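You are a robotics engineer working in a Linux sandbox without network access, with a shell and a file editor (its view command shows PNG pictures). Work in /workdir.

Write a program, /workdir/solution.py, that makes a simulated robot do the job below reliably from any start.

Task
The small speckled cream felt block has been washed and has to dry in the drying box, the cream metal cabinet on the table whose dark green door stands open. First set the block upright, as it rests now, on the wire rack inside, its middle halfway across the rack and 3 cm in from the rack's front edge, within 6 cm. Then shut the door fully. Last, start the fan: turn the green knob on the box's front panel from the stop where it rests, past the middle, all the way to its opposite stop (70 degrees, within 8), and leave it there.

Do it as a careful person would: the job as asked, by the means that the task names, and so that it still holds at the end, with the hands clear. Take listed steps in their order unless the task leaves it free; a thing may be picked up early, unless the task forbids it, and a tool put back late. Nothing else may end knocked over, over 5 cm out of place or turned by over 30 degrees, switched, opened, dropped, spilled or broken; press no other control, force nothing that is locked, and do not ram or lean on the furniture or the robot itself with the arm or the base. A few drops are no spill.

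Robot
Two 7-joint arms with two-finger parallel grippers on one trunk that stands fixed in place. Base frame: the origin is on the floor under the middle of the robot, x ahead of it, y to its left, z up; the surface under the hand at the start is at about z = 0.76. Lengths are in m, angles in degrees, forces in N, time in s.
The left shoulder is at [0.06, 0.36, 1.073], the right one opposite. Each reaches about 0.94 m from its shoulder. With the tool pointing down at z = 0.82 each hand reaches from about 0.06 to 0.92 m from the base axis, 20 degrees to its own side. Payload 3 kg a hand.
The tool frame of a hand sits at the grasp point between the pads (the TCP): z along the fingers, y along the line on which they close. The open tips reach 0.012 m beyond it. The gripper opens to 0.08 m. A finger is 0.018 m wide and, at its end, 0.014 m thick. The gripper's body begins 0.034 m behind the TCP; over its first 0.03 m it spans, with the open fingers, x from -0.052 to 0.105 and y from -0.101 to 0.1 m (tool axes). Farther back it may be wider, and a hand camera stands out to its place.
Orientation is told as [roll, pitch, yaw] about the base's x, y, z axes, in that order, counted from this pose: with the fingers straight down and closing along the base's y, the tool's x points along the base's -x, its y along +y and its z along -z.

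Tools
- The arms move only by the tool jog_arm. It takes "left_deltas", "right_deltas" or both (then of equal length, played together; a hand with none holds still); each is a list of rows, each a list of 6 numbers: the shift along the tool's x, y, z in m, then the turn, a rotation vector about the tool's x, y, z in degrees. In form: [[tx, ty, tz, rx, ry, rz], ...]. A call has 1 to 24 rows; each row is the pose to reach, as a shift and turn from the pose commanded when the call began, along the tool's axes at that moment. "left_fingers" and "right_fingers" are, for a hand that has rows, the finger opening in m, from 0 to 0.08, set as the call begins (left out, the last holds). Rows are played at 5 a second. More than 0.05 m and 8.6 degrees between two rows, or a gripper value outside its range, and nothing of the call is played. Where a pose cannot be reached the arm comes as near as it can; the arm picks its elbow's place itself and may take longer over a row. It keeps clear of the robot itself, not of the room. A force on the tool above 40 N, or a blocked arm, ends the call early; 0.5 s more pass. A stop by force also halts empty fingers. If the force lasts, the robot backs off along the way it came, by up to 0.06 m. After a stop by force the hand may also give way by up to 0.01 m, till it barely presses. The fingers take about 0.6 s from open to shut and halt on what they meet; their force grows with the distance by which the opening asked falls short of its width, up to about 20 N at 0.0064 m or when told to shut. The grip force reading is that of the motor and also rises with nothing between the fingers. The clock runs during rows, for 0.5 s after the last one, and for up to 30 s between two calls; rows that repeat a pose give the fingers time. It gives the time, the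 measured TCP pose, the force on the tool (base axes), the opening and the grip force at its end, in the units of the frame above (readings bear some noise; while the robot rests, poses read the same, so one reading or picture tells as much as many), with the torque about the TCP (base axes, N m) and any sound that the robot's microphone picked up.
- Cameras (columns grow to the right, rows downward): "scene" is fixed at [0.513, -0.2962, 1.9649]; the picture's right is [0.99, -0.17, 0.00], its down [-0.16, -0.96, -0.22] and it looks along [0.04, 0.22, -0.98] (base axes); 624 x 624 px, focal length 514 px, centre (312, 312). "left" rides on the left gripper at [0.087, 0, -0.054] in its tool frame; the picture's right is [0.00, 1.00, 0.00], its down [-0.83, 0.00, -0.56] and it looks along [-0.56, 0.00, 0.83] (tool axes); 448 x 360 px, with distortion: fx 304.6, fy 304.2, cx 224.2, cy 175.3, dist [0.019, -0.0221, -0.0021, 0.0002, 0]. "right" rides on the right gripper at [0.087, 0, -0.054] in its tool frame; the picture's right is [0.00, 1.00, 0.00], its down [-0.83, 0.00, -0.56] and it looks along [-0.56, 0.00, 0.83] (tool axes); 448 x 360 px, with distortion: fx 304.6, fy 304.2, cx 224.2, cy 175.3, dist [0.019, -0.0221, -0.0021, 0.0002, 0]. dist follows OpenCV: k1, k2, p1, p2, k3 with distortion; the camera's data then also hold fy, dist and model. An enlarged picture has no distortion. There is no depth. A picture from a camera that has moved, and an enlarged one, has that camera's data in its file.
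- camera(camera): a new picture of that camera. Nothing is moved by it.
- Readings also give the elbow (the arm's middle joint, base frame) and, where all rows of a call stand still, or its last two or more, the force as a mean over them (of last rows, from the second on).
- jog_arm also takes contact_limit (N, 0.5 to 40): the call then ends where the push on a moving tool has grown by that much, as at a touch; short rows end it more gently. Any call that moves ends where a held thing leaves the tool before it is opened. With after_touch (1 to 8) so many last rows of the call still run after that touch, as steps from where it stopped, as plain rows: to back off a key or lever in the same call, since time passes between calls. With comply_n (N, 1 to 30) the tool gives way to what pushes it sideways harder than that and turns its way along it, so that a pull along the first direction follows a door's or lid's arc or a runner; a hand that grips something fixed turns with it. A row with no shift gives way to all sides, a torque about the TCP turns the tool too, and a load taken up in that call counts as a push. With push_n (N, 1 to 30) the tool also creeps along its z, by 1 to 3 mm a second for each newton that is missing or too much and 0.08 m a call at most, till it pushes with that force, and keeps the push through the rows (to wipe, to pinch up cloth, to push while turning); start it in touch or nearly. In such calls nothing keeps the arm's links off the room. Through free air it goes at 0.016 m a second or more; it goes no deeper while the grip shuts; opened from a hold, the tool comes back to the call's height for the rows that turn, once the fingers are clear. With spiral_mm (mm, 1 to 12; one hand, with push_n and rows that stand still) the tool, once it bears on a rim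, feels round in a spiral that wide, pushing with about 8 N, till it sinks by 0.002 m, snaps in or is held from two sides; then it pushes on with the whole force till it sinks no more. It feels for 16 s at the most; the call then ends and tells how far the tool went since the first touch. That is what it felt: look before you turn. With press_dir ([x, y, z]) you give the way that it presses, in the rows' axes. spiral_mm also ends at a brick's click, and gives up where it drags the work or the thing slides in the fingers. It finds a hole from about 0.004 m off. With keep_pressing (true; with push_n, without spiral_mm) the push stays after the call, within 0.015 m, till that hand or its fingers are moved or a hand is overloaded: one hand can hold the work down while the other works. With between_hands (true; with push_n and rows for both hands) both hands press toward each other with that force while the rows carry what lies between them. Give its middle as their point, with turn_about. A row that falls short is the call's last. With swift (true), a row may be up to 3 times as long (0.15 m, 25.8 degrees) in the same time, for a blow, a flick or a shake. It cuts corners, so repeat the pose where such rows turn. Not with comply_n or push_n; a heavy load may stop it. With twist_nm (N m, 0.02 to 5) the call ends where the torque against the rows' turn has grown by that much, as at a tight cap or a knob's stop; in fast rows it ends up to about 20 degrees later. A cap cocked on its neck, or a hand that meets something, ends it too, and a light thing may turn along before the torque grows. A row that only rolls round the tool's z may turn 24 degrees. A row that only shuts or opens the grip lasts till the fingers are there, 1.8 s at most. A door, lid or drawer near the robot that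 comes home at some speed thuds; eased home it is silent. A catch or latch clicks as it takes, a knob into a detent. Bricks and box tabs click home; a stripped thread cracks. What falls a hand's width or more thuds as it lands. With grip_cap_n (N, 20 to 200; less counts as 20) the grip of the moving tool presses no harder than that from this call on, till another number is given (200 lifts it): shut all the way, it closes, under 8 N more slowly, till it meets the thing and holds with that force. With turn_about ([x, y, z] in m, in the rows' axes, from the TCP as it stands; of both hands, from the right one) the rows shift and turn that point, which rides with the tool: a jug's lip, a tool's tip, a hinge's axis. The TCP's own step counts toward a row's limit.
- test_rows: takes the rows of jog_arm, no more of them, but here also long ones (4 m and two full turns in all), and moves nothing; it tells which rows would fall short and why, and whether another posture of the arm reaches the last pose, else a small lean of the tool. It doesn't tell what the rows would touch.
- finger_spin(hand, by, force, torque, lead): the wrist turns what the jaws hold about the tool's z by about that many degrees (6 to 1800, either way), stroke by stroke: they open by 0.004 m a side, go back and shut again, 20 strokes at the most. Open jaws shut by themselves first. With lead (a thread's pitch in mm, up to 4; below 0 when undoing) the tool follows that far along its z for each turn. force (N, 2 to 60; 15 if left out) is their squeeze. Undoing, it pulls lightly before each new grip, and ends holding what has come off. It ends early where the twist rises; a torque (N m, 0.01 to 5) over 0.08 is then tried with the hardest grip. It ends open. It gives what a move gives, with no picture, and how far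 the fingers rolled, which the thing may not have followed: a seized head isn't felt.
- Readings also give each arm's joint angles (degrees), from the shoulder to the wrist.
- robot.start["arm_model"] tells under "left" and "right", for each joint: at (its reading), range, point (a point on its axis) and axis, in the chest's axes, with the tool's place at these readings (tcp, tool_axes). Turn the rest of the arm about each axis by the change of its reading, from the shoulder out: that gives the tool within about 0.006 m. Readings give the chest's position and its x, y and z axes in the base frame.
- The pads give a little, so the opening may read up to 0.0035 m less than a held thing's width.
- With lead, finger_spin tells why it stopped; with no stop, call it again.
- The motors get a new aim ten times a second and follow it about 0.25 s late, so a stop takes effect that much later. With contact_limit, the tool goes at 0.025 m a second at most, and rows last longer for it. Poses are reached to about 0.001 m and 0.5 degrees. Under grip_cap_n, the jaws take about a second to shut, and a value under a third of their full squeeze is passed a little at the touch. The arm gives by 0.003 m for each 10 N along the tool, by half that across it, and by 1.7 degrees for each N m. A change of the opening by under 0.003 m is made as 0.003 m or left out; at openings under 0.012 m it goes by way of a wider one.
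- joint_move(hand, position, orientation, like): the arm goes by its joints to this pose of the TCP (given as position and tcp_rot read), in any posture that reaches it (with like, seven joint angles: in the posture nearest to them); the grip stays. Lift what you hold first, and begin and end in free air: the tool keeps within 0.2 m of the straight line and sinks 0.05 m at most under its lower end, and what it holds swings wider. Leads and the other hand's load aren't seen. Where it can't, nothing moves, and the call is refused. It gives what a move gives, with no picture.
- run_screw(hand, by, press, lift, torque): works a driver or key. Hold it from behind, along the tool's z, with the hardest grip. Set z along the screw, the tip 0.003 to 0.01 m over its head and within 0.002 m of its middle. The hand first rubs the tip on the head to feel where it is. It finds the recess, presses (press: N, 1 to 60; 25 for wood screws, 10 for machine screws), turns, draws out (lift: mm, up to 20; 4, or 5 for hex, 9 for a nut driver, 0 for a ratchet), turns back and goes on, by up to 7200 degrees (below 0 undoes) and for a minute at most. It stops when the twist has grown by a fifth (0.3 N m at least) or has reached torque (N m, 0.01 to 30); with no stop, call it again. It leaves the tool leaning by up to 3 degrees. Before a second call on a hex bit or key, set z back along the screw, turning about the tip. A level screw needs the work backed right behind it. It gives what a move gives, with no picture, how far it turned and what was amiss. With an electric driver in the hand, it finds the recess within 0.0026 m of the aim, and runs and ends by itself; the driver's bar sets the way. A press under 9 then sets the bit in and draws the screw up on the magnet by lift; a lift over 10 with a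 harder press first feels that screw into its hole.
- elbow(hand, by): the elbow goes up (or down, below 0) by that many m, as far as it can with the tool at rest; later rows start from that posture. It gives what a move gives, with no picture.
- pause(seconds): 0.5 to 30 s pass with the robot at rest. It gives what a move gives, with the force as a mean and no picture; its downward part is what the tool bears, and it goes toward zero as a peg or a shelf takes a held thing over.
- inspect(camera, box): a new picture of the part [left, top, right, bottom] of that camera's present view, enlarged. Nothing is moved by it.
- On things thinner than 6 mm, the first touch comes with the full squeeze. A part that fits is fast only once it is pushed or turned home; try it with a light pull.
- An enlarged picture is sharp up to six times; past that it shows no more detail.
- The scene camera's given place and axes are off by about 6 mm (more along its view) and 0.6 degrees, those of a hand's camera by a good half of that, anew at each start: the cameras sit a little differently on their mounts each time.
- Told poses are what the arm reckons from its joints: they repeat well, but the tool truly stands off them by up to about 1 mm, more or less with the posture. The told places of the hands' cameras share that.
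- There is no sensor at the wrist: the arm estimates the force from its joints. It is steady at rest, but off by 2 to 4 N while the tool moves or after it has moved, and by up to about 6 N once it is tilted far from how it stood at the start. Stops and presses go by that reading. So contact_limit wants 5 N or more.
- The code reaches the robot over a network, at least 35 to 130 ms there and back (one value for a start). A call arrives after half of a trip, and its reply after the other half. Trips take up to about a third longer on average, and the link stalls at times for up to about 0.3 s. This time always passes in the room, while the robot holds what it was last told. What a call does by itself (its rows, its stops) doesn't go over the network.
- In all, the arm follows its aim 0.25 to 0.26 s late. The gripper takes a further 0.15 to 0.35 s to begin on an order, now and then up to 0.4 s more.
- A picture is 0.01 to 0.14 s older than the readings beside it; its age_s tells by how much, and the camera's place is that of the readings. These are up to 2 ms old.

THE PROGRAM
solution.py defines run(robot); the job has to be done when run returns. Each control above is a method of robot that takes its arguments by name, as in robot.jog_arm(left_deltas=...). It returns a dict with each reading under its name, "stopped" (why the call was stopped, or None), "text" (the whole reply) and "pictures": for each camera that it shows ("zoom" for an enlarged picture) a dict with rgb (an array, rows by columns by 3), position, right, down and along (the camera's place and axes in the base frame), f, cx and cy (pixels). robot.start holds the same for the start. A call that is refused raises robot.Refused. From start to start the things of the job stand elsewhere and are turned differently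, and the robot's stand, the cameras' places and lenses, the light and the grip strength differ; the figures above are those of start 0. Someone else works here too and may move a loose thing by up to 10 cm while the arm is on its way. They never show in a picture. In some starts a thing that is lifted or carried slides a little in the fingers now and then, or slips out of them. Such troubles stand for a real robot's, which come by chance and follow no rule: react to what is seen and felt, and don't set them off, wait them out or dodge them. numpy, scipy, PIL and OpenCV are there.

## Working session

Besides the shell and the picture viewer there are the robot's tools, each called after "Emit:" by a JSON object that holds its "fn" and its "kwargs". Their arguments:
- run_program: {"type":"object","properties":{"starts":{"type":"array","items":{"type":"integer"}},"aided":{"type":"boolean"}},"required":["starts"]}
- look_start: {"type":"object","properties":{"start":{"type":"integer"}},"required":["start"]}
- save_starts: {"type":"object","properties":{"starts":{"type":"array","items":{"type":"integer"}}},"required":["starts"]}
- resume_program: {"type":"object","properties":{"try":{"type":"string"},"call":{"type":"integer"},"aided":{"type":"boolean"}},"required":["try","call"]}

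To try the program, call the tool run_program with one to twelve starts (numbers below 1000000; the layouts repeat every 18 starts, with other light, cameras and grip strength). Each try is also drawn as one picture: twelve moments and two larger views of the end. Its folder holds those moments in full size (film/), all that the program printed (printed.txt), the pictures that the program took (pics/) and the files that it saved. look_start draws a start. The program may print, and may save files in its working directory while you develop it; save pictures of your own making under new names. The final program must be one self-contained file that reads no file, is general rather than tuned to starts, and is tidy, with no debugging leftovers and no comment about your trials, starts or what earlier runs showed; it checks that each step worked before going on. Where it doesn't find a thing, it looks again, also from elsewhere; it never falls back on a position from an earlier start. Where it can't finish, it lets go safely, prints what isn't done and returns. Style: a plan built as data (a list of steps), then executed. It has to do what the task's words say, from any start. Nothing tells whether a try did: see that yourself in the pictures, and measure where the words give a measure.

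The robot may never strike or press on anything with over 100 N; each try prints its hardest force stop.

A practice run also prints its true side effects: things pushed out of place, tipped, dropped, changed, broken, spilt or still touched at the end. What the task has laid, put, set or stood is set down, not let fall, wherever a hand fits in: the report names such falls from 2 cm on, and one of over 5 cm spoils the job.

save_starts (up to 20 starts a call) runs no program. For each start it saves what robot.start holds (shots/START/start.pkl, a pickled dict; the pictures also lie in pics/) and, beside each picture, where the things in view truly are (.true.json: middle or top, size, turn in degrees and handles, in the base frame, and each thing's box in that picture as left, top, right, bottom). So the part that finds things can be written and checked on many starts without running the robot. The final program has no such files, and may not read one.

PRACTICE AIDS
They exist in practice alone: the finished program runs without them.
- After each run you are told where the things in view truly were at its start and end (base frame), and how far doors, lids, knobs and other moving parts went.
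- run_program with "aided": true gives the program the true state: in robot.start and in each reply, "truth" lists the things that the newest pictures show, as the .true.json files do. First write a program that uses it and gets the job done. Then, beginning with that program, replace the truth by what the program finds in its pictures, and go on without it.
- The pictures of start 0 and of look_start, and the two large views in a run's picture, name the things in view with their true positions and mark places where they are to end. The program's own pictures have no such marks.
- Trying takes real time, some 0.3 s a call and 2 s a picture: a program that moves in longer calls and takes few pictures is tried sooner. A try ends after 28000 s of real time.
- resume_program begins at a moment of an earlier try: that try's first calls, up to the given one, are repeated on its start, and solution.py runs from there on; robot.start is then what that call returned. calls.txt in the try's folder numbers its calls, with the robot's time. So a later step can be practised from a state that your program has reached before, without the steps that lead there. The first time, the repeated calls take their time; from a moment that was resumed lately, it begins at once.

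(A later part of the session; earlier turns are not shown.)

Emit:
{"fn": "run_program", "kwargs": {"starts": [2028,45000,45001,45002,45003,45004,45005,45006,45007,45008]}}

```text
start 2028: the program ran to its end; ended at 146 s after 93 calls; force stops 0; side effects: none; picture: runs/026_start2028/film.png
truly, at the start (base frame, m): felt block middle [0.38, 0.015, 0.774], turned 53.0 degrees; drying box rack top [1.02, -0.42, 0.802], turned -90.0 degrees; drying box door middle [0.752, -0.292, 0.887], turned to 88.0 degrees (shut 0.0, open 110.0); drying box knob middle [0.894, -0.604, 0.84], turned to -35.0 degrees (shut -35.0, open 35.0); wooden plaque middle [0.695, -0.08, 0.768], turned -81.0 degrees; berry coaster middle [0.705, 0.105, 0.767], turned -10.0 degrees; cork facing middle [0.47, 0.25, 0.761], turned -90.0 degrees; blue flower coaster middle [0.67, 0.215, 0.767], turned -50.0 degrees; sponge middle [0.85, -0.155, 0.776]
truly, at the end (base frame, m): felt block middle [0.958, -0.415, 0.816], turned 15.0 degrees; drying box rack top [1.02, -0.42, 0.802], turned -90.0 degrees; drying box door middle [0.901, -0.426, 0.887], turned to -0.0 degrees (shut 0.0, open 110.0); drying box knob middle [0.894, -0.604, 0.84], turned to 34.1 degrees (shut -35.0, open 35.0); drying box cord middle [0.872, -0.74, 0.791]; drying box plug middle [0.82, -0.798, 0.92], turned -180.0 degrees; old plaque middle [0.47, 0.415, 0.769], turned -90.0 degrees; 34 mm flat brush middle [0.578, 0.552, 0.774], turned -155.0 degrees; drying box fan middle [1.161, -0.415, 0.895], turned to 85775.9 degrees (shut 0.0, open 360.0)
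truly, parts that move: drying box door turns from 0 (shut) to 110 (open) degrees: 88 at the start, -0 to 88 on the way, -0 at the end; drying box knob turns from -35 (shut) to 35 (open) degrees: -35 at the start, -35 to 34.1 on the way, 34.1 at the end; drying box fan turns from 0 (shut) to 360 (open) degrees: 0 at the start, 0 to 85775.9 on the way, 85775.9 at the end; press plate slides from 0 (shut) to 14 (open) mm: -0 at the start, -0 to -0 on the way, -0 at the end; press screw turns from 0 (shut) to 1620 (open) degrees: 0 at the start, 0 to 0 on the way, 0 at the end
The block is on the rack, the door is shut and the knob is at its far stop.

start 45000: the program ran to its end; ended at 148 s after 92 calls; force stops 0; side effects: none; picture: runs/026_start45000/film.png
truly, at the start (base frame, m): felt block middle [0.393, 0.249, 0.774], turned -85.0 degrees; drying box door middle [0.752, -0.092, 0.887], turned to 88.0 degrees (shut 0.0, open 110.0); drying box knob middle [0.894, -0.404, 0.84], turned to -35.0 degrees (shut -35.0, open 35.0); wooden plaque middle [0.695, 0.12, 0.768], turned -81.0 degrees; berry coaster middle [0.705, 0.305, 0.767], turned -10.0 degrees; sponge middle [0.85, 0.045, 0.776]; wax tin middle [0.85, 0.245, 0.77], turned -90.0 degrees; blue flower coaster middle [0.67, 0.415, 0.767], turned -50.0 degrees; mixing cup middle [0.832, 0.358, 0.795], turned -90.0 degrees
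truly, at the end (base frame, m): felt block middle [0.951, -0.212, 0.816], turned -75.0 degrees; drying box rack top [1.02, -0.22, 0.802], turned -90.0 degrees; drying box door middle [0.901, -0.226, 0.887], turned to -0.0 degrees (shut 0.0, open 110.0); drying box knob middle [0.894, -0.404, 0.84], turned to 34.8 degrees (shut -35.0, open 35.0); drying box cord middle [0.871, -0.54, 0.791]; drying box plug middle [0.82, -0.598, 0.92], turned 180.0 degrees; cork facing middle [0.47, 0.45, 0.761], turned -90.0 degrees; drying box fan middle [1.161, -0.215, 0.895], turned to 95431.9 degrees (shut 0.0, open 360.0)
truly, parts that move: drying box door turns from 0 (shut) to 110 (open) degrees: 88 at the start, -0 to 88 on the way, -0 at the end; drying box knob turns from -35 (shut) to 35 (open) degrees: -35 at the start, -35 to 34.8 on the way, 34.8 at the end; drying box fan turns from 0 (shut) to 360 (open) degrees: 0 at the start, 0 to 95431.9 on the way, 95431.9 at the end; press plate slides from 0 (shut) to 14 (open) mm: -0 at the start, -0 to -0 on the way, -0 at the end; press ram slides from 0 (shut) to 36 (open) mm: 0 at the start, 0 to 0 on the way, 0 at the end; press screw turns from 0 (shut) to 1620 (open) degrees: 0 at the start, 0 to 0 on the way, 0 at the end
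The block is on the rack, the door is shut and the knob is at its far stop.

start 45001: the program ran to its end; ended at 151 s after 99 calls; force stops 0; side effects: none; picture: runs/026_start45001/film.png
truly, at the start (base frame, m): felt block middle [0.423, 0.072, 0.774], turned 144.0 degrees; drying box rack top [1.02, -0.22, 0.802], turned -90.0 degrees; drying box door middle [0.752, -0.092, 0.887], turned to 88.0 degrees (shut 0.0, open 110.0); drying box knob middle [0.894, -0.404, 0.84], turned to -35.0 degrees (shut -35.0, open 35.0); wooden plaque middle [0.695, 0.12, 0.768], turned -81.0 degrees
truly, at the end (base frame, m): felt block middle [0.95, -0.214, 0.816], turned -165.0 degrees; drying box rack top [1.02, -0.22, 0.802], turned -90.0 degrees; drying box door middle [0.901, -0.226, 0.887], turned to -0.0 degrees (shut 0.0, open 110.0); drying box knob middle [0.894, -0.404, 0.84], turned to 34.2 degrees (shut -35.0, open 35.0); drying box cord middle [0.871, -0.54, 0.791]; drying box plug middle [0.82, -0.598, 0.92], turned 180.0 degrees; old plaque middle [0.47, 0.615, 0.769], turned -90.0 degrees; cork facing middle [0.47, 0.45, 0.761], turned -90.0 degrees; drying box fan middle [1.161, -0.215, 0.895], turned to 86854.8 degrees (shut 0.0, open 360.0)
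truly, parts that move: drying box door turns from 0 (shut) to 110 (open) degrees: 88 at the start, -0 to 88 on the way, -0 at the end; drying box knob turns from -35 (shut) to 35 (open) degrees: -35 at the start, -35 to 34.3 on the way, 34.2 at the end; drying box fan turns from 0 (shut) to 360 (open) degrees: 0 at the start, 0 to 86854.8 on the way, 86854.8 at the end; press plate slides from 0 (shut) to 14 (open) mm: -0 at the start, -0 to -0 on the way, -0 at the end; press ram slides from 0 (shut) to 36 (open) mm: 0 at the start, 0 to 0 on the way, 0 at the end; press screw turns from 0 (shut) to 1620 (open) degrees: 0 at the start, 0 to 0 on the way, 0 at the end
The block is on the rack, the door is shut and the knob is at its far stop.

start 45002: the program ran to its end; ended at 175 s after 121 calls; force stops 0; side effects: none; picture: runs/026_start45002/film.png
truly, at the start (base frame, m): felt block middle [0.368, 0.151, 0.774], turned -130.0 degrees; drying box rack top [0.97, -0.27, 0.802], turned -90.0 degrees; drying box door middle [0.702, -0.142, 0.887], turned to 88.0 degrees (shut 0.0, open 110.0); drying box knob middle [0.844, -0.454, 0.84], turned to -35.0 degrees (shut -35.0, open 35.0); wooden plaque middle [0.645, 0.07, 0.768], turned -81.0 degrees; berry coaster middle [0.655, 0.255, 0.767], turned -10.0 degrees; drying box plug middle [0.77, -0.648, 0.92], turned -180.0 degrees; sponge middle [0.8, -0.005, 0.776]; wax tin middle [0.8, 0.195, 0.77], turned -90.0 degrees; blue flower coaster middle [0.62, 0.365, 0.767], turned -50.0 degrees; mixing cup middle [0.782, 0.308, 0.795], turned -90.0 degrees
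truly, at the end (base frame, m): felt block middle [0.91, -0.263, 0.816], turned -165.0 degrees; drying box rack top [0.97, -0.27, 0.802], turned -90.0 degrees; drying box door middle [0.851, -0.276, 0.887], turned to -0.0 degrees (shut 0.0, open 110.0); drying box knob middle [0.844, -0.454, 0.84], turned to 34.4 degrees (shut -35.0, open 35.0); drying box cord middle [0.822, -0.59, 0.791]; drying box plug middle [0.77, -0.648, 0.92], turned -180.0 degrees; drying box fan middle [1.111, -0.265, 0.895], turned to 83672.3 degrees (shut 0.0, open 360.0)
truly, parts that move: drying box door turns from 0 (shut) to 110 (open) degrees: 88 at the start, -0 to 88 on the way, -0 at the end; drying box knob turns from -35 (shut) to 35 (open) degrees: -35 at the start, -35 to 34.4 on the way, 34.4 at the end; drying box fan turns from 0 (shut) to 360 (open) degrees: 0 at the start, 0 to 83672.3 on the way, 83672.3 at the end; press plate slides from 0 (shut) to 14 (open) mm: -0 at the start, -0 to -0 on the way, -0 at the end; press ram slides from 0 (shut) to 36 (open) mm: 0 at the start, 0 to 0 on the way, 0 at the end; press screw turns from 0 (shut) to 1620 (open) degrees: 0 at the start, 0 to 0 on the way, 0 at the end
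Could not bring the block to the box: the block has slipped out of the fingers.
Could not bring the block to the box: the block has slipped out of the fingers.
The block is on the rack, the door is shut and the knob is at its far stop.

start 45003: the program ran to its end; ended at 147 s after 93 calls; force stops 0; side effects: none; picture: runs/026_start45003/film.png
truly, at the start (base frame, m): felt block middle [0.266, 0.102, 0.774], turned -25.0 degrees; drying box rack top [0.87, -0.27, 0.802], turned -90.0 degrees; drying box door middle [0.602, -0.142, 0.887], turned to 88.0 degrees (shut 0.0, open 110.0); drying box knob middle [0.744, -0.454, 0.84], turned to -35.0 degrees (shut -35.0, open 35.0); wooden plaque middle [0.545, 0.07, 0.768], turned -81.0 degrees; drying box plug middle [0.67, -0.648, 0.92], turned -180.0 degrees; berry coaster middle [0.555, 0.255, 0.767], turned -10.0 degrees; sponge middle [0.7, -0.005, 0.776]; drying box cord middle [0.722, -0.59, 0.791]; wax tin middle [0.7, 0.195, 0.77], turned -90.0 degrees; blue flower coaster middle [0.52, 0.365, 0.767], turned -50.0 degrees
truly, at the end (base frame, m): felt block middle [0.81, -0.264, 0.816], turned 15.0 degrees; drying box rack top [0.87, -0.27, 0.802], turned -90.0 degrees; drying box door middle [0.751, -0.276, 0.887], turned to -0.0 degrees (shut 0.0, open 110.0); drying box knob middle [0.744, -0.454, 0.84], turned to 34.8 degrees (shut -35.0, open 35.0); drying box cord middle [0.722, -0.59, 0.791]; drying box plug middle [0.67, -0.648, 0.92], turned -180.0 degrees; old plaque middle [0.32, 0.565, 0.769], turned -90.0 degrees; plain coaster middle [0.545, 0.49, 0.767], turned -90.0 degrees; cork facing middle [0.32, 0.4, 0.761], turned -90.0 degrees; 34 mm flat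 brush middle [0.428, 0.702, 0.774], turned -155.0 degrees; blue flower coaster middle [0.52, 0.365, 0.767], turned -50.0 degrees; drying box fan middle [1.011, -0.265, 0.895], turned to 86800.8 degrees (shut 0.0, open 360.0)
truly, parts that move: drying box door turns from 0 (shut) to 110 (open) degrees: 88 at the start, -0 to 88 on the way, -0 at the end; drying box knob turns from -35 (shut) to 35 (open) degrees: -35 at the start, -35 to 34.8 on the way, 34.8 at the end; drying box fan turns from 0 (shut) to 360 (open) degrees: 0 at the start, 0 to 86800.8 on the way, 86800.8 at the end; press plate slides from 0 (shut) to 14 (open) mm: -0 at the start, -0 to -0 on the way, -0 at the end; press screw turns from 0 (shut) to 1620 (open) degrees: 0 at the start, 0 to 0 on the way, 0 at the end
The block is on the rack, the door is shut and the knob is at its far stop.

start 45004: the program ran to its end; ended at 201 s after 144 calls; force stops 0; side effects: none; picture: runs/026_start45004/film.png
truly, at the start (base frame, m): felt block middle [0.567, 0.348, 0.774], turned 91.0 degrees; drying box rack top [1.02, -0.22, 0.802], turned -90.0 degrees; drying box door middle [0.752, -0.092, 0.887], turned to 88.0 degrees (shut 0.0, open 110.0); drying box knob middle [0.894, -0.404, 0.84], turned to -35.0 degrees (shut -35.0, open 35.0); wooden plaque middle [0.695, 0.12, 0.768], turned -81.0 degrees; drying box plug middle [0.82, -0.598, 0.92], turned -180.0 degrees; berry coaster middle [0.705, 0.305, 0.767], turned -10.0 degrees; sponge middle [0.85, 0.045, 0.776]; blue flower coaster middle [0.67, 0.415, 0.767], turned -50.0 degrees
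truly, at the end (base frame, m): felt block middle [0.947, -0.213, 0.816], turned 105.0 degrees; drying box rack top [1.02, -0.22, 0.802], turned -90.0 degrees; drying box door middle [0.901, -0.226, 0.887], turned to -0.0 degrees (shut 0.0, open 110.0); drying box knob middle [0.894, -0.404, 0.84], turned to 35.0 degrees (shut -35.0, open 35.0); drying box cord middle [0.872, -0.54, 0.791]; drying box plug middle [0.82, -0.598, 0.92], turned -180.0 degrees; old plaque middle [0.47, 0.615, 0.769], turned -90.0 degrees; cork facing middle [0.47, 0.45, 0.761], turned -90.0 degrees; drying box fan middle [1.161, -0.215, 0.895], turned to 95971.4 degrees (shut 0.0, open 360.0)
truly, parts that move: drying box door turns from 0 (shut) to 110 (open) degrees: 88 at the start, -0 to 88 on the way, -0 at the end; drying box knob turns from -35 (shut) to 35 (open) degrees: -35 at the start, -35 to 35 on the way, 35 at the end; drying box fan turns from 0 (shut) to 360 (open) degrees: 0 at the start, 0 to 95971.4 on the way, 95971.4 at the end; press plate slides from 0 (shut) to 14 (open) mm: -0 at the start, -0 to -0 on the way, -0 at the end; press ram slides from 0 (shut) to 36 (open) mm: 0 at the start, 0 to 0 on the way, 0 at the end; press screw turns from 0 (shut) to 1620 (open) degrees: 0 at the start, 0 to 0 on the way, 0 at the end
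Could not pass the block to the right arm: the block has slipped out of the fingers.
Could not bring the block to the box: the block has slipped out of the fingers.
The block is on the rack, the door is shut and the knob is at its far stop.

start 45005: the program ran to its end; ended at 145 s after 98 calls; force stops 0; side effects: none; picture: runs/026_start45005/film.png
truly, at the start (base frame, m): felt block middle [0.417, 0.081, 0.774], turned -66.0 degrees; drying box rack top [0.97, -0.17, 0.802], turned -90.0 degrees; drying box door middle [0.702, -0.042, 0.887], turned to 88.0 degrees (shut 0.0, open 110.0); drying box knob middle [0.844, -0.354, 0.84], turned to -35.0 degrees (shut -35.0, open 35.0); wooden plaque middle [0.645, 0.17, 0.768], turned -81.0 degrees; berry coaster middle [0.655, 0.355, 0.767], turned -10.0 degrees; sponge middle [0.8, 0.095, 0.776]; drying box plug middle [0.77, -0.548, 0.92], turned -180.0 degrees; wax tin middle [0.8, 0.295, 0.77], turned -90.0 degrees; mixing cup middle [0.782, 0.408, 0.795], turned -90.0 degrees; blue flower coaster middle [0.62, 0.465, 0.767], turned -50.0 degrees
truly, at the end (base frame, m): felt block middle [0.909, -0.164, 0.816], turned -75.0 degrees; drying box rack top [0.97, -0.17, 0.802], turned -90.0 degrees; drying box door middle [0.851, -0.176, 0.887], turned to -0.0 degrees (shut 0.0, open 110.0); drying box knob middle [0.844, -0.354, 0.84], turned to 34.8 degrees (shut -35.0, open 35.0); drying box cord middle [0.822, -0.49, 0.791]; drying box plug middle [0.77, -0.548, 0.92], turned -180.0 degrees; cork facing middle [0.42, 0.5, 0.761], turned -90.0 degrees; old plaque middle [0.42, 0.665, 0.769], turned -90.0 degrees; drying box fan middle [1.111, -0.165, 0.895], turned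 to 84966.8 degrees (shut 0.0, open 360.0)
truly, parts that move: drying box door turns from 0 (shut) to 110 (open) degrees: 88 at the start, -0 to 88 on the way, -0 at the end; drying box knob turns from -35 (shut) to 35 (open) degrees: -35 at the start, -35 to 34.8 on the way, 34.8 at the end; drying box fan turns from 0 (shut) to 360 (open) degrees: 0 at the start, 0 to 84966.8 on the way, 84966.8 at the end; press plate slides from 0 (shut) to 14 (open) mm: -0 at the start, -0 to -0 on the way, -0 at the end; press ram slides from 0 (shut) to 36 (open) mm: 0 at the start, 0 to 0 on the way, 0 at the end; press screw turns from 0 (shut) to 1620 (open) degrees: 0 at the start, 0 to 0 on the way, 0 at the end
The block is on the rack, the door is shut and the knob is at its far stop.

start 45006: the program ran to its end; ended at 143 s after 90 calls; force stops 0; side effects: none; picture: runs/026_start45006/film.png
truly, at the start (base frame, m): felt block middle [0.406, -0.011, 0.774], turned -61.0 degrees; drying box rack top [0.97, -0.32, 0.802], turned -90.0 degrees; drying box door middle [0.702, -0.192, 0.887], turned to 88.0 degrees (shut 0.0, open 110.0); drying box knob middle [0.844, -0.504, 0.84], turned to -35.0 degrees (shut -35.0, open 35.0); wooden plaque middle [0.645, 0.02, 0.768], turned -81.0 degrees; berry coaster middle [0.655, 0.205, 0.767], turned -10.0 degrees; drying box plug middle [0.77, -0.698, 0.92], turned 180.0 degrees; cork facing middle [0.42, 0.35, 0.761], turned -90.0 degrees
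truly, at the end (base frame, m): felt block middle [0.909, -0.313, 0.816], turned -74.0 degrees; drying box rack top [0.97, -0.32, 0.802], turned -90.0 degrees; drying box door middle [0.851, -0.326, 0.887], turned to -0.0 degrees (shut 0.0, open 110.0); drying box knob middle [0.844, -0.504, 0.84], turned to 34.4 degrees (shut -35.0, open 35.0); drying box cord middle [0.821, -0.64, 0.791]; drying box plug middle [0.77, -0.698, 0.92], turned 180.0 degrees; cork facing middle [0.42, 0.35, 0.761], turned -90.0 degrees; drying box fan middle [1.111, -0.315, 0.895], turned to 86746.9 degrees (shut 0.0, open 360.0)
truly, parts that move: drying box door turns from 0 (shut) to 110 (open) degrees: 88 at the start, -0 to 88 on the way, -0 at the end; drying box knob turns from -35 (shut) to 35 (open) degrees: -35 at the start, -35 to 34.4 on the way, 34.4 at the end; press plate slides from 0 (shut) to 14 (open) mm: -0 at the start, -0 to -0 on the way, -0 at the end; drying box fan turns from 0 (shut) to 360 (open) degrees: 0 at the start, 0 to 86746.9 on the way, 86746.9 at the end
The block is on the rack, the door is shut and the knob is at its far stop.

start 45007: the program ran to its end; ended at 147 s after 94 calls; force stops 0; side effects: none; picture: runs/026_start45007/film.png
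truly, at the start (base frame, m): felt block middle [0.482, 0.215, 0.774], turned -153.0 degrees; drying box rack top [1.02, -0.37, 0.802], turned -90.0 degrees; drying box door middle [0.752, -0.242, 0.887], turned to 88.0 degrees (shut 0.0, open 110.0); drying box knob middle [0.894, -0.554, 0.84], turned to -35.0 degrees (shut -35.0, open 35.0); wooden plaque middle [0.695, -0.03, 0.768], turned -81.0 degrees; berry coaster middle [0.705, 0.155, 0.767], turned -10.0 degrees; wax tin middle [0.85, 0.095, 0.77], turned -90.0 degrees; blue flower coaster middle [0.67, 0.265, 0.767], turned -50.0 degrees; sponge middle [0.85, -0.105, 0.776]; mixing cup middle [0.832, 0.208, 0.795], turned -90.0 degrees; cork facing middle [0.47, 0.3, 0.761], turned -90.0 degrees; paint cup middle [0.82, 0.3, 0.79], turned -90.0 degrees; drying box plug middle [0.82, -0.748, 0.92], turned -180.0 degrees
truly, at the end (base frame, m): felt block middle [0.96, -0.364, 0.816], turned -165.0 degrees; drying box rack top [1.02, -0.37, 0.802], turned -90.0 degrees; drying box door middle [0.901, -0.376, 0.887], turned to -0.0 degrees (shut 0.0, open 110.0); drying box knob middle [0.894, -0.554, 0.84], turned to 35.0 degrees (shut -35.0, open 35.0); drying box cord middle [0.872, -0.69, 0.791]; drying box plug middle [0.82, -0.748, 0.92], turned -180.0 degrees; old plaque middle [0.47, 0.465, 0.769], turned -90.0 degrees; drying box fan middle [1.161, -0.365, 0.895], turned to 81784.4 degrees (shut 0.0, open 360.0)
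truly, parts that move: drying box door turns from 0 (shut) to 110 (open) degrees: 88 at the start, -0 to 88 on the way, -0 at the end; drying box knob turns from -35 (shut) to 35 (open) degrees: -35 at the start, -35 to 35 on the way, 35 at the end; drying box fan turns from 0 (shut) to 360 (open) degrees: 0 at the start, 0 to 81784.4 on the way, 81784.4 at the end; press plate slides from 0 (shut) to 14 (open) mm: -0 at the start, -0 to -0 on the way, -0 at the end; press ram slides from 0 (shut) to 36 (open) mm: 0 at the start, 0 to 0 on the way, 0 at the end; press screw turns from 0 (shut) to 1620 (open) degrees: 0 at the start, 0 to 0 on the way, 0 at the end
The block is on the rack, the door is shut and the knob is at its far stop.

start 45008: the program ran to its end; ended at 194 s after 129 calls; force stops 0; side effects: none; picture: runs/026_start45008/film.png
truly, at the start (base frame, m): felt block middle [0.423, 0.344, 0.774], turned -148.0 degrees; drying box rack top [0.97, -0.17, 0.802], turned -90.0 degrees; drying box door middle [0.702, -0.042, 0.887], turned to 88.0 degrees (shut 0.0, open 110.0); drying box knob middle [0.844, -0.354, 0.84], turned to -35.0 degrees (shut -35.0, open 35.0); wooden plaque middle [0.645, 0.17, 0.768], turned -81.0 degrees; drying box plug middle [0.77, -0.548, 0.92], turned -180.0 degrees; sponge middle [0.8, 0.095, 0.776]; berry coaster middle [0.655, 0.355, 0.767], turned -10.0 degrees; wax tin middle [0.8, 0.295, 0.77], turned -90.0 degrees
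truly, at the end (base frame, m): felt block middle [0.905, -0.164, 0.816], turned -164.0 degrees; drying box door middle [0.851, -0.176, 0.887], turned to -0.0 degrees (shut 0.0, open 110.0); drying box knob middle [0.844, -0.354, 0.84], turned to 34.5 degrees (shut -35.0, open 35.0); drying box cord middle [0.822, -0.49, 0.791]; drying box plug middle [0.77, -0.548, 0.92], turned -180.0 degrees; cork facing middle [0.42, 0.5, 0.761], turned -90.0 degrees; old plaque middle [0.42, 0.665, 0.769], turned -90.0 degrees; drying box fan middle [1.111, -0.165, 0.895], turned to 92249.1 degrees (shut 0.0, open 360.0)
truly, parts that move: drying box door turns from 0 (shut) to 110 (open) degrees: 88 at the start, -0 to 88 on the way, -0 at the end; drying box knob turns from -35 (shut) to 35 (open) degrees: -35 at the start, -35 to 34.5 on the way, 34.5 at the end; drying box fan turns from 0 (shut) to 360 (open) degrees: 0 at the start, 0 to 92249.1 on the way, 92249.1 at the end; press plate slides from 0 (shut) to 14 (open) mm: -0 at the start, -0 to -0 on the way, -0 at the end; press screw turns from 0 (shut) to 1620 (open) degrees: 0 at the start, 0 to 0 on the way, 0 at the end
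Could not bring the block to the box: the block has slipped out of the fingers.
The block is on the rack, the door is shut and the knob is at its far stop.
```

Emit:
{"fn": "run_program", "kwargs": {"starts": [45009,45010,45011,45012,45013,45014,45015,45016,45017,810004,810012,810013]}}

```text
start 45009: the program ran to its end; ended at 144 s after 92 calls; force stops 0; side effects: none; picture: runs/027_start45009/film.png
truly, at the start (base frame, m): felt block middle [0.425, -0.064, 0.774], turned 32.0 degrees; drying box rack top [0.87, -0.47, 0.802], turned -90.0 degrees; drying box door middle [0.602, -0.342, 0.887], turned to 88.0 degrees (shut 0.0, open 110.0); drying box knob middle [0.744, -0.654, 0.84], turned to -35.0 degrees (shut -35.0, open 35.0); wooden plaque middle [0.545, -0.13, 0.768], turned -81.0 degrees; berry coaster middle [0.555, 0.055, 0.767], turned -10.0 degrees; blue flower coaster middle [0.52, 0.165, 0.767], turned -50.0 degrees; cork facing middle [0.32, 0.2, 0.761], turned -90.0 degrees; wax tin middle [0.7, -0.005, 0.77], turned -90.0 degrees; mixing cup middle [0.682, 0.108, 0.795], turned -90.0 degrees; sponge middle [0.7, -0.205, 0.776]; paint cup middle [0.67, 0.2, 0.79], turned -90.0 degrees
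truly, at the end (base frame, m): felt block middle [0.809, -0.462, 0.816], turned 15.0 degrees; drying box rack top [0.87, -0.47, 0.802], turned -90.0 degrees; drying box door middle [0.751, -0.476, 0.887], turned to -0.0 degrees (shut 0.0, open 110.0); drying box knob middle [0.744, -0.654, 0.84], turned to 34.9 degrees (shut -35.0, open 35.0); drying box cord middle [0.721, -0.79, 0.791]; old plaque middle [0.32, 0.365, 0.769], turned -90.0 degrees; drying box fan middle [1.011, -0.465, 0.895], turned to 91386.0 degrees (shut 0.0, open 360.0)
truly, parts that move: drying box door turns from 0 (shut) to 110 (open) degrees: 88 at the start, -0 to 88 on the way, -0 at the end; drying box knob turns from -35 (shut) to 35 (open) degrees: -35 at the start, -35 to 34.9 on the way, 34.9 at the end; drying box fan turns from 0 (shut) to 360 (open) degrees: 0 at the start, 0 to 91386 on the way, 91386 at the end; press plate slides from 0 (shut) to 14 (open) mm: -0 at the start, -0 to -0 on the way, -0 at the end; press ram slides from 0 (shut) to 36 (open) mm: 0 at the start, 0 to 0 on the way, 0 at the end; press screw turns from 0 (shut) to 1620 (open) degrees: 0 at the start, 0 to 0 on the way, 0 at the end
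The block is on the rack, the door is shut and the knob is at its far stop.

start 45010: the program ran to its end; ended at 202 s after 141 calls; force stops 0; side effects: none; picture: runs/027_start45010/film.png
truly, at the start (base frame, m): felt block middle [0.458, 0.261, 0.774], turned -82.0 degrees; drying box rack top [1.02, -0.22, 0.802], turned -90.0 degrees; drying box door middle [0.752, -0.092, 0.887], turned to 88.0 degrees (shut 0.0, open 110.0); drying box knob middle [0.894, -0.404, 0.84], turned to -35.0 degrees (shut -35.0, open 35.0); wooden plaque middle [0.695, 0.12, 0.768], turned -81.0 degrees; berry coaster middle [0.705, 0.305, 0.767], turned -10.0 degrees; sponge middle [0.85, 0.045, 0.776]; wax tin middle [0.85, 0.245, 0.77], turned -90.0 degrees; mixing cup middle [0.832, 0.358, 0.795], turned -90.0 degrees; blue flower coaster middle [0.67, 0.415, 0.767], turned -50.0 degrees; paint cup middle [0.82, 0.45, 0.79], turned -90.0 degrees; bead bowl middle [0.95, 0.34, 0.783], turned -90.0 degrees
truly, at the end (base frame, m): felt block middle [0.951, -0.214, 0.816], turned -75.0 degrees; drying box rack top [1.02, -0.22, 0.802], turned -90.0 degrees; drying box door middle [0.901, -0.226, 0.887], turned to -0.0 degrees (shut 0.0, open 110.0); drying box knob middle [0.894, -0.404, 0.84], turned to 34.6 degrees (shut -35.0, open 35.0); drying box cord middle [0.871, -0.54, 0.791]; drying box plug middle [0.82, -0.598, 0.92], turned 180.0 degrees; old plaque middle [0.47, 0.615, 0.769], turned -90.0 degrees; cork facing middle [0.47, 0.45, 0.761], turned -90.0 degrees; drying box fan middle [1.161, -0.215, 0.895], turned to 86854.8 degrees (shut 0.0, open 360.0)
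truly, parts that move: drying box door turns from 0 (shut) to 110 (open) degrees: 88 at the start, -0 to 88 on the way, -0 at the end; drying box knob turns from -35 (shut) to 35 (open) degrees: -35 at the start, -35 to 34.6 on the way, 34.6 at the end; drying box fan turns from 0 (shut) to 360 (open) degrees: 0 at the start, 0 to 86854.8 on the way, 86854.8 at the end; press plate slides from 0 (shut) to 14 (open) mm: -0 at the start, -0 to -0 on the way, -0 at the end; press screw turns from 0 (shut) to 1620 (open) degrees: 0 at the start, 0 to 0 on the way, 0 at the end
Could not bring the block to the box: the block has slipped out of the fingers.
Could not bring the block to the box: the block has slipped out of the fingers.
The block is on the rack, the door is shut and the knob is at its far stop.

start 45011: the program ran to its end; ended at 160 s after 107 calls; force stops 1, the hardest at 40 N; side effects: none; picture: runs/027_start45011/film.png
truly, at the start (base frame, m): felt block middle [0.459, 0.252, 0.774], turned -161.0 degrees; drying box rack top [0.92, -0.22, 0.802], turned -90.0 degrees; drying box door middle [0.652, -0.092, 0.887], turned to 88.0 degrees (shut 0.0, open 110.0); drying box knob middle [0.794, -0.404, 0.84], turned to -35.0 degrees (shut -35.0, open 35.0); wooden plaque middle [0.595, 0.12, 0.768], turned -81.0 degrees; berry coaster middle [0.605, 0.305, 0.767], turned -10.0 degrees; sponge middle [0.75, 0.045, 0.776]; wax tin middle [0.75, 0.245, 0.77], turned -90.0 degrees; mixing cup middle [0.732, 0.358, 0.795], turned -90.0 degrees; blue flower coaster middle [0.57, 0.415, 0.767], turned -50.0 degrees
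truly, at the end (base frame, m): felt block middle [0.86, -0.213, 0.816], turned -166.0 degrees; drying box rack top [0.92, -0.22, 0.802], turned -90.0 degrees; drying box door middle [0.801, -0.226, 0.887], turned to -0.0 degrees (shut 0.0, open 110.0); drying box knob middle [0.794, -0.404, 0.84], turned to 34.8 degrees (shut -35.0, open 35.0); drying box cord middle [0.772, -0.54, 0.791]; drying box plug middle [0.72, -0.598, 0.92], turned -180.0 degrees; cork facing middle [0.37, 0.45, 0.761], turned -90.0 degrees; plain coaster middle [0.595, 0.54, 0.767], turned -90.0 degrees; blue flower coaster middle [0.57, 0.415, 0.767], turned -50.0 degrees; drying box fan middle [1.061, -0.215, 0.895], turned to 86207.5 degrees (shut 0.0, open 360.0)
truly, parts that move: drying box door turns from 0 (shut) to 110 (open) degrees: 88 at the start, -0 to 88 on the way, -0 at the end; drying box knob turns from -35 (shut) to 35 (open) degrees: -35 at the start, -35 to 34.8 on the way, 34.8 at the end; drying box fan turns from 0 (shut) to 360 (open) degrees: 0 at the start, 0 to 86207.5 on the way, 86207.5 at the end; press plate slides from 0 (shut) to 14 (open) mm: -0 at the start, -0 to -0 on the way, -0 at the end; press ram slides from 0 (shut) to 36 (open) mm: 0 at the start, 0 to 0 on the way, 0 at the end; press screw turns from 0 (shut) to 1620 (open) degrees: 0 at the start, 0 to 0 on the way, 0 at the end
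Could not turn the knob to its far stop: the last picture does not show it done.
The block is on the rack, the door is shut and the knob is at its far stop.

start 45012: the program ran to its end; ended at 150 s after 93 calls; force stops 0; side effects: none; picture: runs/027_start45012/film.png
truly, at the start (base frame, m): felt block middle [0.38, 0.015, 0.774], turned 53.0 degrees; drying box door middle [0.752, -0.292, 0.887], turned to 88.0 degrees (shut 0.0, open 110.0); drying box knob middle [0.894, -0.604, 0.84], turned to -35.0 degrees (shut -35.0, open 35.0)
truly, at the end (base frame, m): felt block middle [0.954, -0.412, 0.816], turned 15.0 degrees; drying box rack top [1.02, -0.42, 0.802], turned -90.0 degrees; drying box door middle [0.901, -0.426, 0.887], turned to -0.0 degrees (shut 0.0, open 110.0); drying box knob middle [0.894, -0.604, 0.84], turned to 34.9 degrees (shut -35.0, open 35.0); drying box cord middle [0.872, -0.74, 0.791]; drying box plug middle [0.82, -0.798, 0.92], turned -180.0 degrees; old plaque middle [0.47, 0.415, 0.769], turned -90.0 degrees; drying box fan middle [1.161, -0.415, 0.895], turned to 92357.0 degrees (shut 0.0, open 360.0)
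truly, parts that move: drying box door turns from 0 (shut) to 110 (open) degrees: 88 at the start, -0 to 88 on the way, -0 at the end; drying box knob turns from -35 (shut) to 35 (open) degrees: -35 at the start, -35 to 35 on the way, 34.9 at the end; drying box fan turns from 0 (shut) to 360 (open) degrees: 0 at the start, 0 to 92357 on the way, 92357 at the end; press plate slides from 0 (shut) to 14 (open) mm: -0 at the start, -0 to -0 on the way, -0 at the end; press ram slides from 0 (shut) to 36 (open) mm: 0 at the start, 0 to 0 on the way, 0 at the end; press screw turns from 0 (shut) to 1620 (open) degrees: 0 at the start, 0 to 0 on the way, 0 at the end
The block is on the rack, the door is shut and the knob is at its far stop.

start 45013: the program ran to its end; ended at 163 s after 109 calls; force stops 0; side effects: none; picture: runs/027_start45013/film.png
truly, at the start (base frame, m): felt block middle [0.483, -0.038, 0.774], turned -173.0 degrees; drying box door middle [0.652, -0.392, 0.887], turned to 88.0 degrees (shut 0.0, open 110.0); drying box knob middle [0.794, -0.704, 0.84], turned to -35.0 degrees (shut -35.0, open 35.0); berry coaster middle [0.605, 0.005, 0.767], turned -10.0 degrees; wooden plaque middle [0.595, -0.18, 0.768], turned -81.0 degrees; blue flower coaster middle [0.57, 0.115, 0.767], turned -50.0 degrees; cork facing middle [0.37, 0.15, 0.761], turned -90.0 degrees; mixing cup middle [0.732, 0.058, 0.795], turned -90.0 degrees; wax tin middle [0.75, -0.055, 0.77], turned -90.0 degrees; paint cup middle [0.72, 0.15, 0.79], turned -90.0 degrees; plain coaster middle [0.595, 0.24, 0.767], turned -90.0 degrees; sponge middle [0.75, -0.255, 0.776]
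truly, at the end (base frame, m): felt block middle [0.857, -0.515, 0.816], turned -165.0 degrees; drying box door middle [0.801, -0.526, 0.887], turned to -0.0 degrees (shut 0.0, open 110.0); drying box knob middle [0.794, -0.704, 0.84], turned to 34.6 degrees (shut -35.0, open 35.0); drying box cord middle [0.772, -0.84, 0.791]; drying box plug middle [0.72, -0.898, 0.92], turned -180.0 degrees; drying box fan middle [1.061, -0.515, 0.895], turned to 93058.3 degrees (shut 0.0, open 360.0)
truly, parts that move: drying box door turns from 0 (shut) to 110 (open) degrees: 88 at the start, -0 to 88 on the way, -0 at the end; drying box knob turns from -35 (shut) to 35 (open) degrees: -35 at the start, -35 to 34.6 on the way, 34.6 at the end; drying box fan turns from 0 (shut) to 360 (open) degrees: 0 at the start, 0 to 93058.3 on the way, 93058.3 at the end; press plate slides from 0 (shut) to 14 (open) mm: -0 at the start, -0 to -0 on the way, -0 at the end; press ram slides from 0 (shut) to 36 (open) mm: 0 at the start, 0 to 0 on the way, 0 at the end; press screw turns from 0 (shut) to 1620 (open) degrees: 0 at the start, 0 to 0 on the way, 0 at the end
Could not bring the block to the box: the block has slipped out of the fingers.
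The block is on the rack, the door is shut and the knob is at its far stop.

start 45014: the program ran to its end; ended at 145 s after 89 calls; force stops 0; side effects: none; picture: runs/027_start45014/film.png
truly, at the start (base frame, m): felt block middle [0.394, 0.225, 0.774], turned -10.0 degrees; drying box rack top [1.02, -0.22, 0.802], turned -90.0 degrees; drying box door middle [0.752, -0.092, 0.887], turned to 88.0 degrees (shut 0.0, open 110.0); drying box knob middle [0.894, -0.404, 0.84], turned to -35.0 degrees (shut -35.0, open 35.0); wooden plaque middle [0.695, 0.12, 0.768], turned -81.0 degrees
truly, at the end (base frame, m): felt block middle [0.953, -0.214, 0.816], turned 15.0 degrees; drying box rack top [1.02, -0.22, 0.802], turned -90.0 degrees; drying box door middle [0.901, -0.226, 0.887], turned to -0.0 degrees (shut 0.0, open 110.0); drying box knob middle [0.894, -0.404, 0.84], turned to 34.5 degrees (shut -35.0, open 35.0); drying box cord middle [0.871, -0.54, 0.791]; drying box plug middle [0.82, -0.598, 0.92], turned 180.0 degrees; old plaque middle [0.47, 0.615, 0.769], turned -90.0 degrees; cork facing middle [0.47, 0.45, 0.761], turned -90.0 degrees; drying box fan middle [1.161, -0.215, 0.895], turned to 87070.5 degrees (shut 0.0, open 360.0)
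truly, parts that move: drying box door turns from 0 (shut) to 110 (open) degrees: 88 at the start, -0 to 88 on the way, -0 at the end; drying box knob turns from -35 (shut) to 35 (open) degrees: -35 at the start, -35 to 34.5 on the way, 34.5 at the end; press plate slides from 0 (shut) to 14 (open) mm: -0 at the start, -0 to -0 on the way, -0 at the end; press ram slides from 0 (shut) to 36 (open) mm: 0 at the start, 0 to 0 on the way, 0 at the end; press screw turns from 0 (shut) to 1620 (open) degrees: 0 at the start, 0 to 0 on the way, 0 at the end; drying box fan turns from 0 (shut) to 360 (open) degrees: 0 at the start, 0 to 87070.5 on the way, 87070.5 at the end
The block is on the rack, the door is shut and the knob is at its far stop.

start 45015: the program ran to its end; ended at 141 s after 91 calls; force stops 0; side effects: none; picture: runs/027_start45015/film.png
truly, at the start (base frame, m): felt block middle [0.364, 0.315, 0.774], turned -47.0 degrees; drying box rack top [0.97, -0.17, 0.802], turned -90.0 degrees; drying box door middle [0.702, -0.042, 0.887], turned to 88.0 degrees (shut 0.0, open 110.0); drying box knob middle [0.844, -0.354, 0.84], turned to -35.0 degrees (shut -35.0, open 35.0); wooden plaque middle [0.645, 0.17, 0.768], turned -81.0 degrees; berry coaster middle [0.655, 0.355, 0.767], turned -10.0 degrees; wax tin middle [0.8, 0.295, 0.77], turned -90.0 degrees; sponge middle [0.8, 0.095, 0.776]; mixing cup middle [0.782, 0.408, 0.795], turned -90.0 degrees; drying box plug middle [0.77, -0.548, 0.92], turned -180.0 degrees; blue flower coaster middle [0.62, 0.465, 0.767], turned -50.0 degrees; bead bowl middle [0.9, 0.39, 0.783], turned -90.0 degrees; press screw middle [1.07, 0.22, 0.963], turned to 0.0 degrees (shut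 0.0, open 1620.0); paint cup middle [0.77, 0.5, 0.79], turned -90.0 degrees
truly, at the end (base frame, m): felt block middle [0.91, -0.163, 0.816], turned -75.0 degrees; drying box rack top [0.97, -0.17, 0.802], turned -90.0 degrees; drying box door middle [0.851, -0.176, 0.887], turned to -0.0 degrees (shut 0.0, open 110.0); drying box knob middle [0.844, -0.354, 0.84], turned to 34.7 degrees (shut -35.0, open 35.0); drying box cord middle [0.822, -0.49, 0.791]; drying box plug middle [0.77, -0.548, 0.92], turned -180.0 degrees; cork facing middle [0.42, 0.5, 0.761], turned -90.0 degrees; old plaque middle [0.42, 0.665, 0.769], turned -90.0 degrees; drying box fan middle [1.111, -0.165, 0.895], turned to 85560.2 degrees (shut 0.0, open 360.0)
truly, parts that move: drying box door turns from 0 (shut) to 110 (open) degrees: 88 at the start, -0 to 88 on the way, -0 at the end; drying box knob turns from -35 (shut) to 35 (open) degrees: -35 at the start, -35 to 34.9 on the way, 34.7 at the end; press screw turns from 0 (shut) to 1620 (open) degrees: 0 at the start, 0 to 0 on the way, 0 at the end; drying box fan turns from 0 (shut) to 360 (open) degrees: 0 at the start, 0 to 85560.2 on the way, 85560.2 at the end; press plate slides from 0 (shut) to 14 (open) mm: -0 at the start, -0 to -0 on the way, -0 at the end; press ram slides from 0 (shut) to 36 (open) mm: 0 at the start, 0 to 0 on the way, 0 at the end
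The block is on the rack, the door is shut and the knob is at its far stop.

start 45016: the program ran to its end; ended at 162 s after 106 calls; force stops 0; side effects: none; picture: runs/027_start45016/film.png
truly, at the start (base frame, m): felt block middle [0.434, 0.111, 0.774], turned 134.0 degrees; drying box rack top [0.97, -0.27, 0.802], turned -90.0 degrees; drying box door middle [0.702, -0.142, 0.887], turned to 88.0 degrees (shut 0.0, open 110.0); drying box knob middle [0.844, -0.454, 0.84], turned to -35.0 degrees (shut -35.0, open 35.0); wooden plaque middle [0.645, 0.07, 0.768], turned -81.0 degrees; sponge middle [0.8, -0.005, 0.776]; berry coaster middle [0.655, 0.255, 0.767], turned -10.0 degrees; drying box plug middle [0.77, -0.648, 0.92], turned -180.0 degrees
truly, at the end (base frame, m): felt block middle [0.908, -0.266, 0.816], turned -166.0 degrees; drying box rack top [0.97, -0.27, 0.802], turned -90.0 degrees; drying box door middle [0.851, -0.276, 0.887], turned to -0.0 degrees (shut 0.0, open 110.0); drying box knob middle [0.844, -0.454, 0.84], turned to 34.9 degrees (shut -35.0, open 35.0); drying box cord middle [0.822, -0.59, 0.791]; drying box plug middle [0.77, -0.648, 0.92], turned -180.0 degrees; drying box fan middle [1.111, -0.265, 0.895], turned to 86315.4 degrees (shut 0.0, open 360.0)
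truly, parts that move: drying box door turns from 0 (shut) to 110 (open) degrees: 88 at the start, -0 to 88 on the way, -0 at the end; drying box knob turns from -35 (shut) to 35 (open) degrees: -35 at the start, -35 to 34.9 on the way, 34.9 at the end; drying box fan turns from 0 (shut) to 360 (open) degrees: 0 at the start, 0 to 86315.4 on the way, 86315.4 at the end
Could not bring the block to the box: the block has slipped out of the fingers.
The block is on the rack, the door is shut and the knob is at its far stop.

start 45017: the program ran to its end; ended at 147 s after 94 calls; force stops 0; side effects: none; picture: runs/027_start45017/film.png
truly, at the start (base frame, m): felt block middle [0.426, 0.068, 0.774], turned 15.0 degrees; drying box rack top [0.97, -0.37, 0.802], turned -90.0 degrees; drying box door middle [0.702, -0.242, 0.887], turned to 88.0 degrees (shut 0.0, open 110.0); drying box knob middle [0.844, -0.554, 0.84], turned to -35.0 degrees (shut -35.0, open 35.0); wooden plaque middle [0.645, -0.03, 0.768], turned -81.0 degrees; berry coaster middle [0.655, 0.155, 0.767], turned -10.0 degrees; wax tin middle [0.8, 0.095, 0.77], turned -90.0 degrees; blue flower coaster middle [0.62, 0.265, 0.767], turned -50.0 degrees; mixing cup middle [0.782, 0.208, 0.795], turned -90.0 degrees; sponge middle [0.8, -0.105, 0.776]; paint cup middle [0.77, 0.3, 0.79], turned -90.0 degrees; cork facing middle [0.42, 0.3, 0.761], turned -90.0 degrees; bead bowl middle [0.9, 0.19, 0.783], turned -90.0 degrees
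truly, at the end (base frame, m): felt block middle [0.91, -0.363, 0.816], turned 15.0 degrees; drying box rack top [0.97, -0.37, 0.802], turned -90.0 degrees; drying box door middle [0.851, -0.376, 0.887], turned to -0.0 degrees (shut 0.0, open 110.0); drying box knob middle [0.844, -0.554, 0.84], turned to 35.0 degrees (shut -35.0, open 35.0); drying box cord middle [0.822, -0.69, 0.791]; drying box plug middle [0.77, -0.748, 0.92], turned -180.0 degrees; old plaque middle [0.42, 0.465, 0.769], turned -90.0 degrees; 34 mm flat brush middle [0.528, 0.602, 0.774], turned -155.0 degrees; drying box fan middle [1.111, -0.365, 0.895], turned to 93112.2 degrees (shut 0.0, open 360.0)
truly, parts that move: drying box door turns from 0 (shut) to 110 (open) degrees: 88 at the start, -0 to 88 on the way, -0 at the end; drying box knob turns from -35 (shut) to 35 (open) degrees: -35 at the start, -35 to 35 on the way, 35 at the end; press plate slides from 0 (shut) to 14 (open) mm: -0 at the start, -0 to -0 on the way, -0 at the end; press screw turns from 0 (shut) to 1620 (open) degrees: 0 at the start, 0 to 0 on the way, 0 at the end; drying box fan turns from 0 (shut) to 360 (open) degrees: 0 at the start, 0 to 93112.2 on the way, 93112.2 at the end
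The block is on the rack, the door is shut and the knob is at its far stop.

start 810004: the program ran to its end; ended at 168 s after 111 calls; force stops 0; side effects: none; picture: runs/027_start810004/film.png
truly, at the start (base frame, m): felt block middle [0.567, 0.348, 0.774], turned 91.0 degrees; drying box rack top [1.02, -0.22, 0.802], turned -90.0 degrees; drying box door middle [0.752, -0.092, 0.887], turned to 88.0 degrees (shut 0.0, open 110.0); drying box knob middle [0.894, -0.404, 0.84], turned to -35.0 degrees (shut -35.0, open 35.0); drying box plug middle [0.82, -0.598, 0.92], turned 180.0 degrees; wooden plaque middle [0.695, 0.12, 0.768], turned -81.0 degrees; drying box cord middle [0.871, -0.54, 0.791]
truly, at the end (base frame, m): felt block middle [0.951, -0.213, 0.816], turned 105.0 degrees; drying box rack top [1.02, -0.22, 0.802], turned -90.0 degrees; drying box door middle [0.901, -0.226, 0.887], turned to -0.0 degrees (shut 0.0, open 110.0); drying box knob middle [0.894, -0.404, 0.84], turned to 34.4 degrees (shut -35.0, open 35.0); drying box cord middle [0.871, -0.54, 0.791]; drying box plug middle [0.82, -0.598, 0.92], turned 180.0 degrees; old plaque middle [0.47, 0.615, 0.769], turned -90.0 degrees; cork facing middle [0.47, 0.45, 0.761], turned -90.0 degrees; drying box fan middle [1.161, -0.215, 0.895], turned to 84697.1 degrees (shut 0.0, open 360.0)
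truly, parts that move: drying box door turns from 0 (shut) to 110 (open) degrees: 88 at the start, -0 to 88 on the way, -0 at the end; drying box knob turns from -35 (shut) to 35 (open) degrees: -35 at the start, -35 to 34.4 on the way, 34.4 at the end; drying box fan turns from 0 (shut) to 360 (open) degrees: 0 at the start, 0 to 84697.1 on the way, 84697.1 at the end; press plate slides from 0 (shut) to 14 (open) mm: -0 at the start, -0 to -0 on the way, -0 at the end; press screw turns from 0 (shut) to 1620 (open) degrees: 0 at the start, 0 to 0 on the way, 0 at the end
The block is on the rack, the door is shut and the knob is at its far stop.

start 810012: the program ran to its end; ended at 152 s after 92 calls; force stops 0; side effects: none; picture: runs/027_start810012/film.png
truly, at the start (base frame, m): felt block middle [0.38, 0.015, 0.774], turned 53.0 degrees; drying box door middle [0.752, -0.292, 0.887], turned to 88.0 degrees (shut 0.0, open 110.0); drying box knob middle [0.894, -0.604, 0.84], turned to -35.0 degrees (shut -35.0, open 35.0)
truly, at the end (base frame, m): felt block middle [0.957, -0.413, 0.816], turned 15.0 degrees; drying box rack top [1.02, -0.42, 0.802], turned -90.0 degrees; drying box door middle [0.901, -0.426, 0.887], turned to -0.0 degrees (shut 0.0, open 110.0); drying box knob middle [0.894, -0.604, 0.84], turned to 35.0 degrees (shut -35.0, open 35.0); drying box cord middle [0.872, -0.74, 0.791]; drying box plug middle [0.82, -0.798, 0.92], turned -180.0 degrees; old plaque middle [0.47, 0.415, 0.769], turned -90.0 degrees; 34 mm flat brush middle [0.578, 0.552, 0.774], turned -155.0 degrees; drying box fan middle [1.161, -0.415, 0.895], turned to 93382.0 degrees (shut 0.0, open 360.0)
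truly, parts that move: drying box door turns from 0 (shut) to 110 (open) degrees: 88 at the start, -0 to 88 on the way, -0 at the end; drying box knob turns from -35 (shut) to 35 (open) degrees: -35 at the start, -35 to 35 on the way, 35 at the end; drying box fan turns from 0 (shut) to 360 (open) degrees: 0 at the start, 0 to 93382 on the way, 93382 at the end; press plate slides from 0 (shut) to 14 (open) mm: -0 at the start, -0 to -0 on the way, -0 at the end; press screw turns from 0 (shut) to 1620 (open) degrees: 0 at the start, 0 to 0 on the way, 0 at the end
The block is on the rack, the door is shut and the knob is at its far stop.

start 810013: the program ran to its end; ended at 144 s after 94 calls; force stops 0; side effects: none; picture: runs/027_start810013/film.png
truly, at the start (base frame, m): felt block middle [0.483, -0.038, 0.774], turned -173.0 degrees; drying box rack top [0.92, -0.52, 0.802], turned -90.0 degrees; drying box door middle [0.652, -0.392, 0.887], turned to 88.0 degrees (shut 0.0, open 110.0); drying box knob middle [0.794, -0.704, 0.84], turned to -35.0 degrees (shut -35.0, open 35.0); berry coaster middle [0.605, 0.005, 0.767], turned -10.0 degrees; blue flower coaster middle [0.57, 0.115, 0.767], turned -50.0 degrees; wooden plaque middle [0.595, -0.18, 0.768], turned -81.0 degrees; mixing cup middle [0.732, 0.058, 0.795], turned -90.0 degrees; cork facing middle [0.37, 0.15, 0.761], turned -90.0 degrees; wax tin middle [0.75, -0.055, 0.77], turned -90.0 degrees; paint cup middle [0.72, 0.15, 0.79], turned -90.0 degrees; plain coaster middle [0.595, 0.24, 0.767], turned -90.0 degrees
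truly, at the end (base frame, m): felt block middle [0.86, -0.515, 0.816], turned -165.0 degrees; drying box rack top [0.92, -0.52, 0.802], turned -90.0 degrees; drying box door middle [0.801, -0.526, 0.887], turned to -0.0 degrees (shut 0.0, open 110.0); drying box knob middle [0.794, -0.704, 0.84], turned to 33.8 degrees (shut -35.0, open 35.0); drying box cord middle [0.772, -0.84, 0.791]; drying box plug middle [0.72, -0.898, 0.92], turned -180.0 degrees; 34 mm flat brush middle [0.478, 0.452, 0.774], turned -155.0 degrees; berry print dish middle [0.447, 0.649, 0.781], turned -90.0 degrees; woven mat middle [0.47, 0.64, 0.764], turned -94.0 degrees; drying box fan middle [1.061, -0.515, 0.895], turned to 87717.8 degrees (shut 0.0, open 360.0)
truly, parts that move: drying box door turns from 0 (shut) to 110 (open) degrees: 88 at the start, -0 to 88 on the way, -0 at the end; drying box knob turns from -35 (shut) to 35 (open) degrees: -35 at the start, -35 to 33.8 on the way, 33.8 at the end; press plate slides from 0 (shut) to 14 (open) mm: -0 at the start, -0 to -0 on the way, -0 at the end; press ram slides from 0 (shut) to 36 (open) mm: 0 at the start, 0 to 0 on the way, 0 at the end; press screw turns from 0 (shut) to 1620 (open) degrees: 0 at the start, 0 to 0 on the way, 0 at the end; drying box fan turns from 0 (shut) to 360 (open) degrees: 0 at the start, 0 to 87717.8 on the way, 87717.8 at the end
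The block is on the rack, the door is shut and the knob is at its far stop.
```

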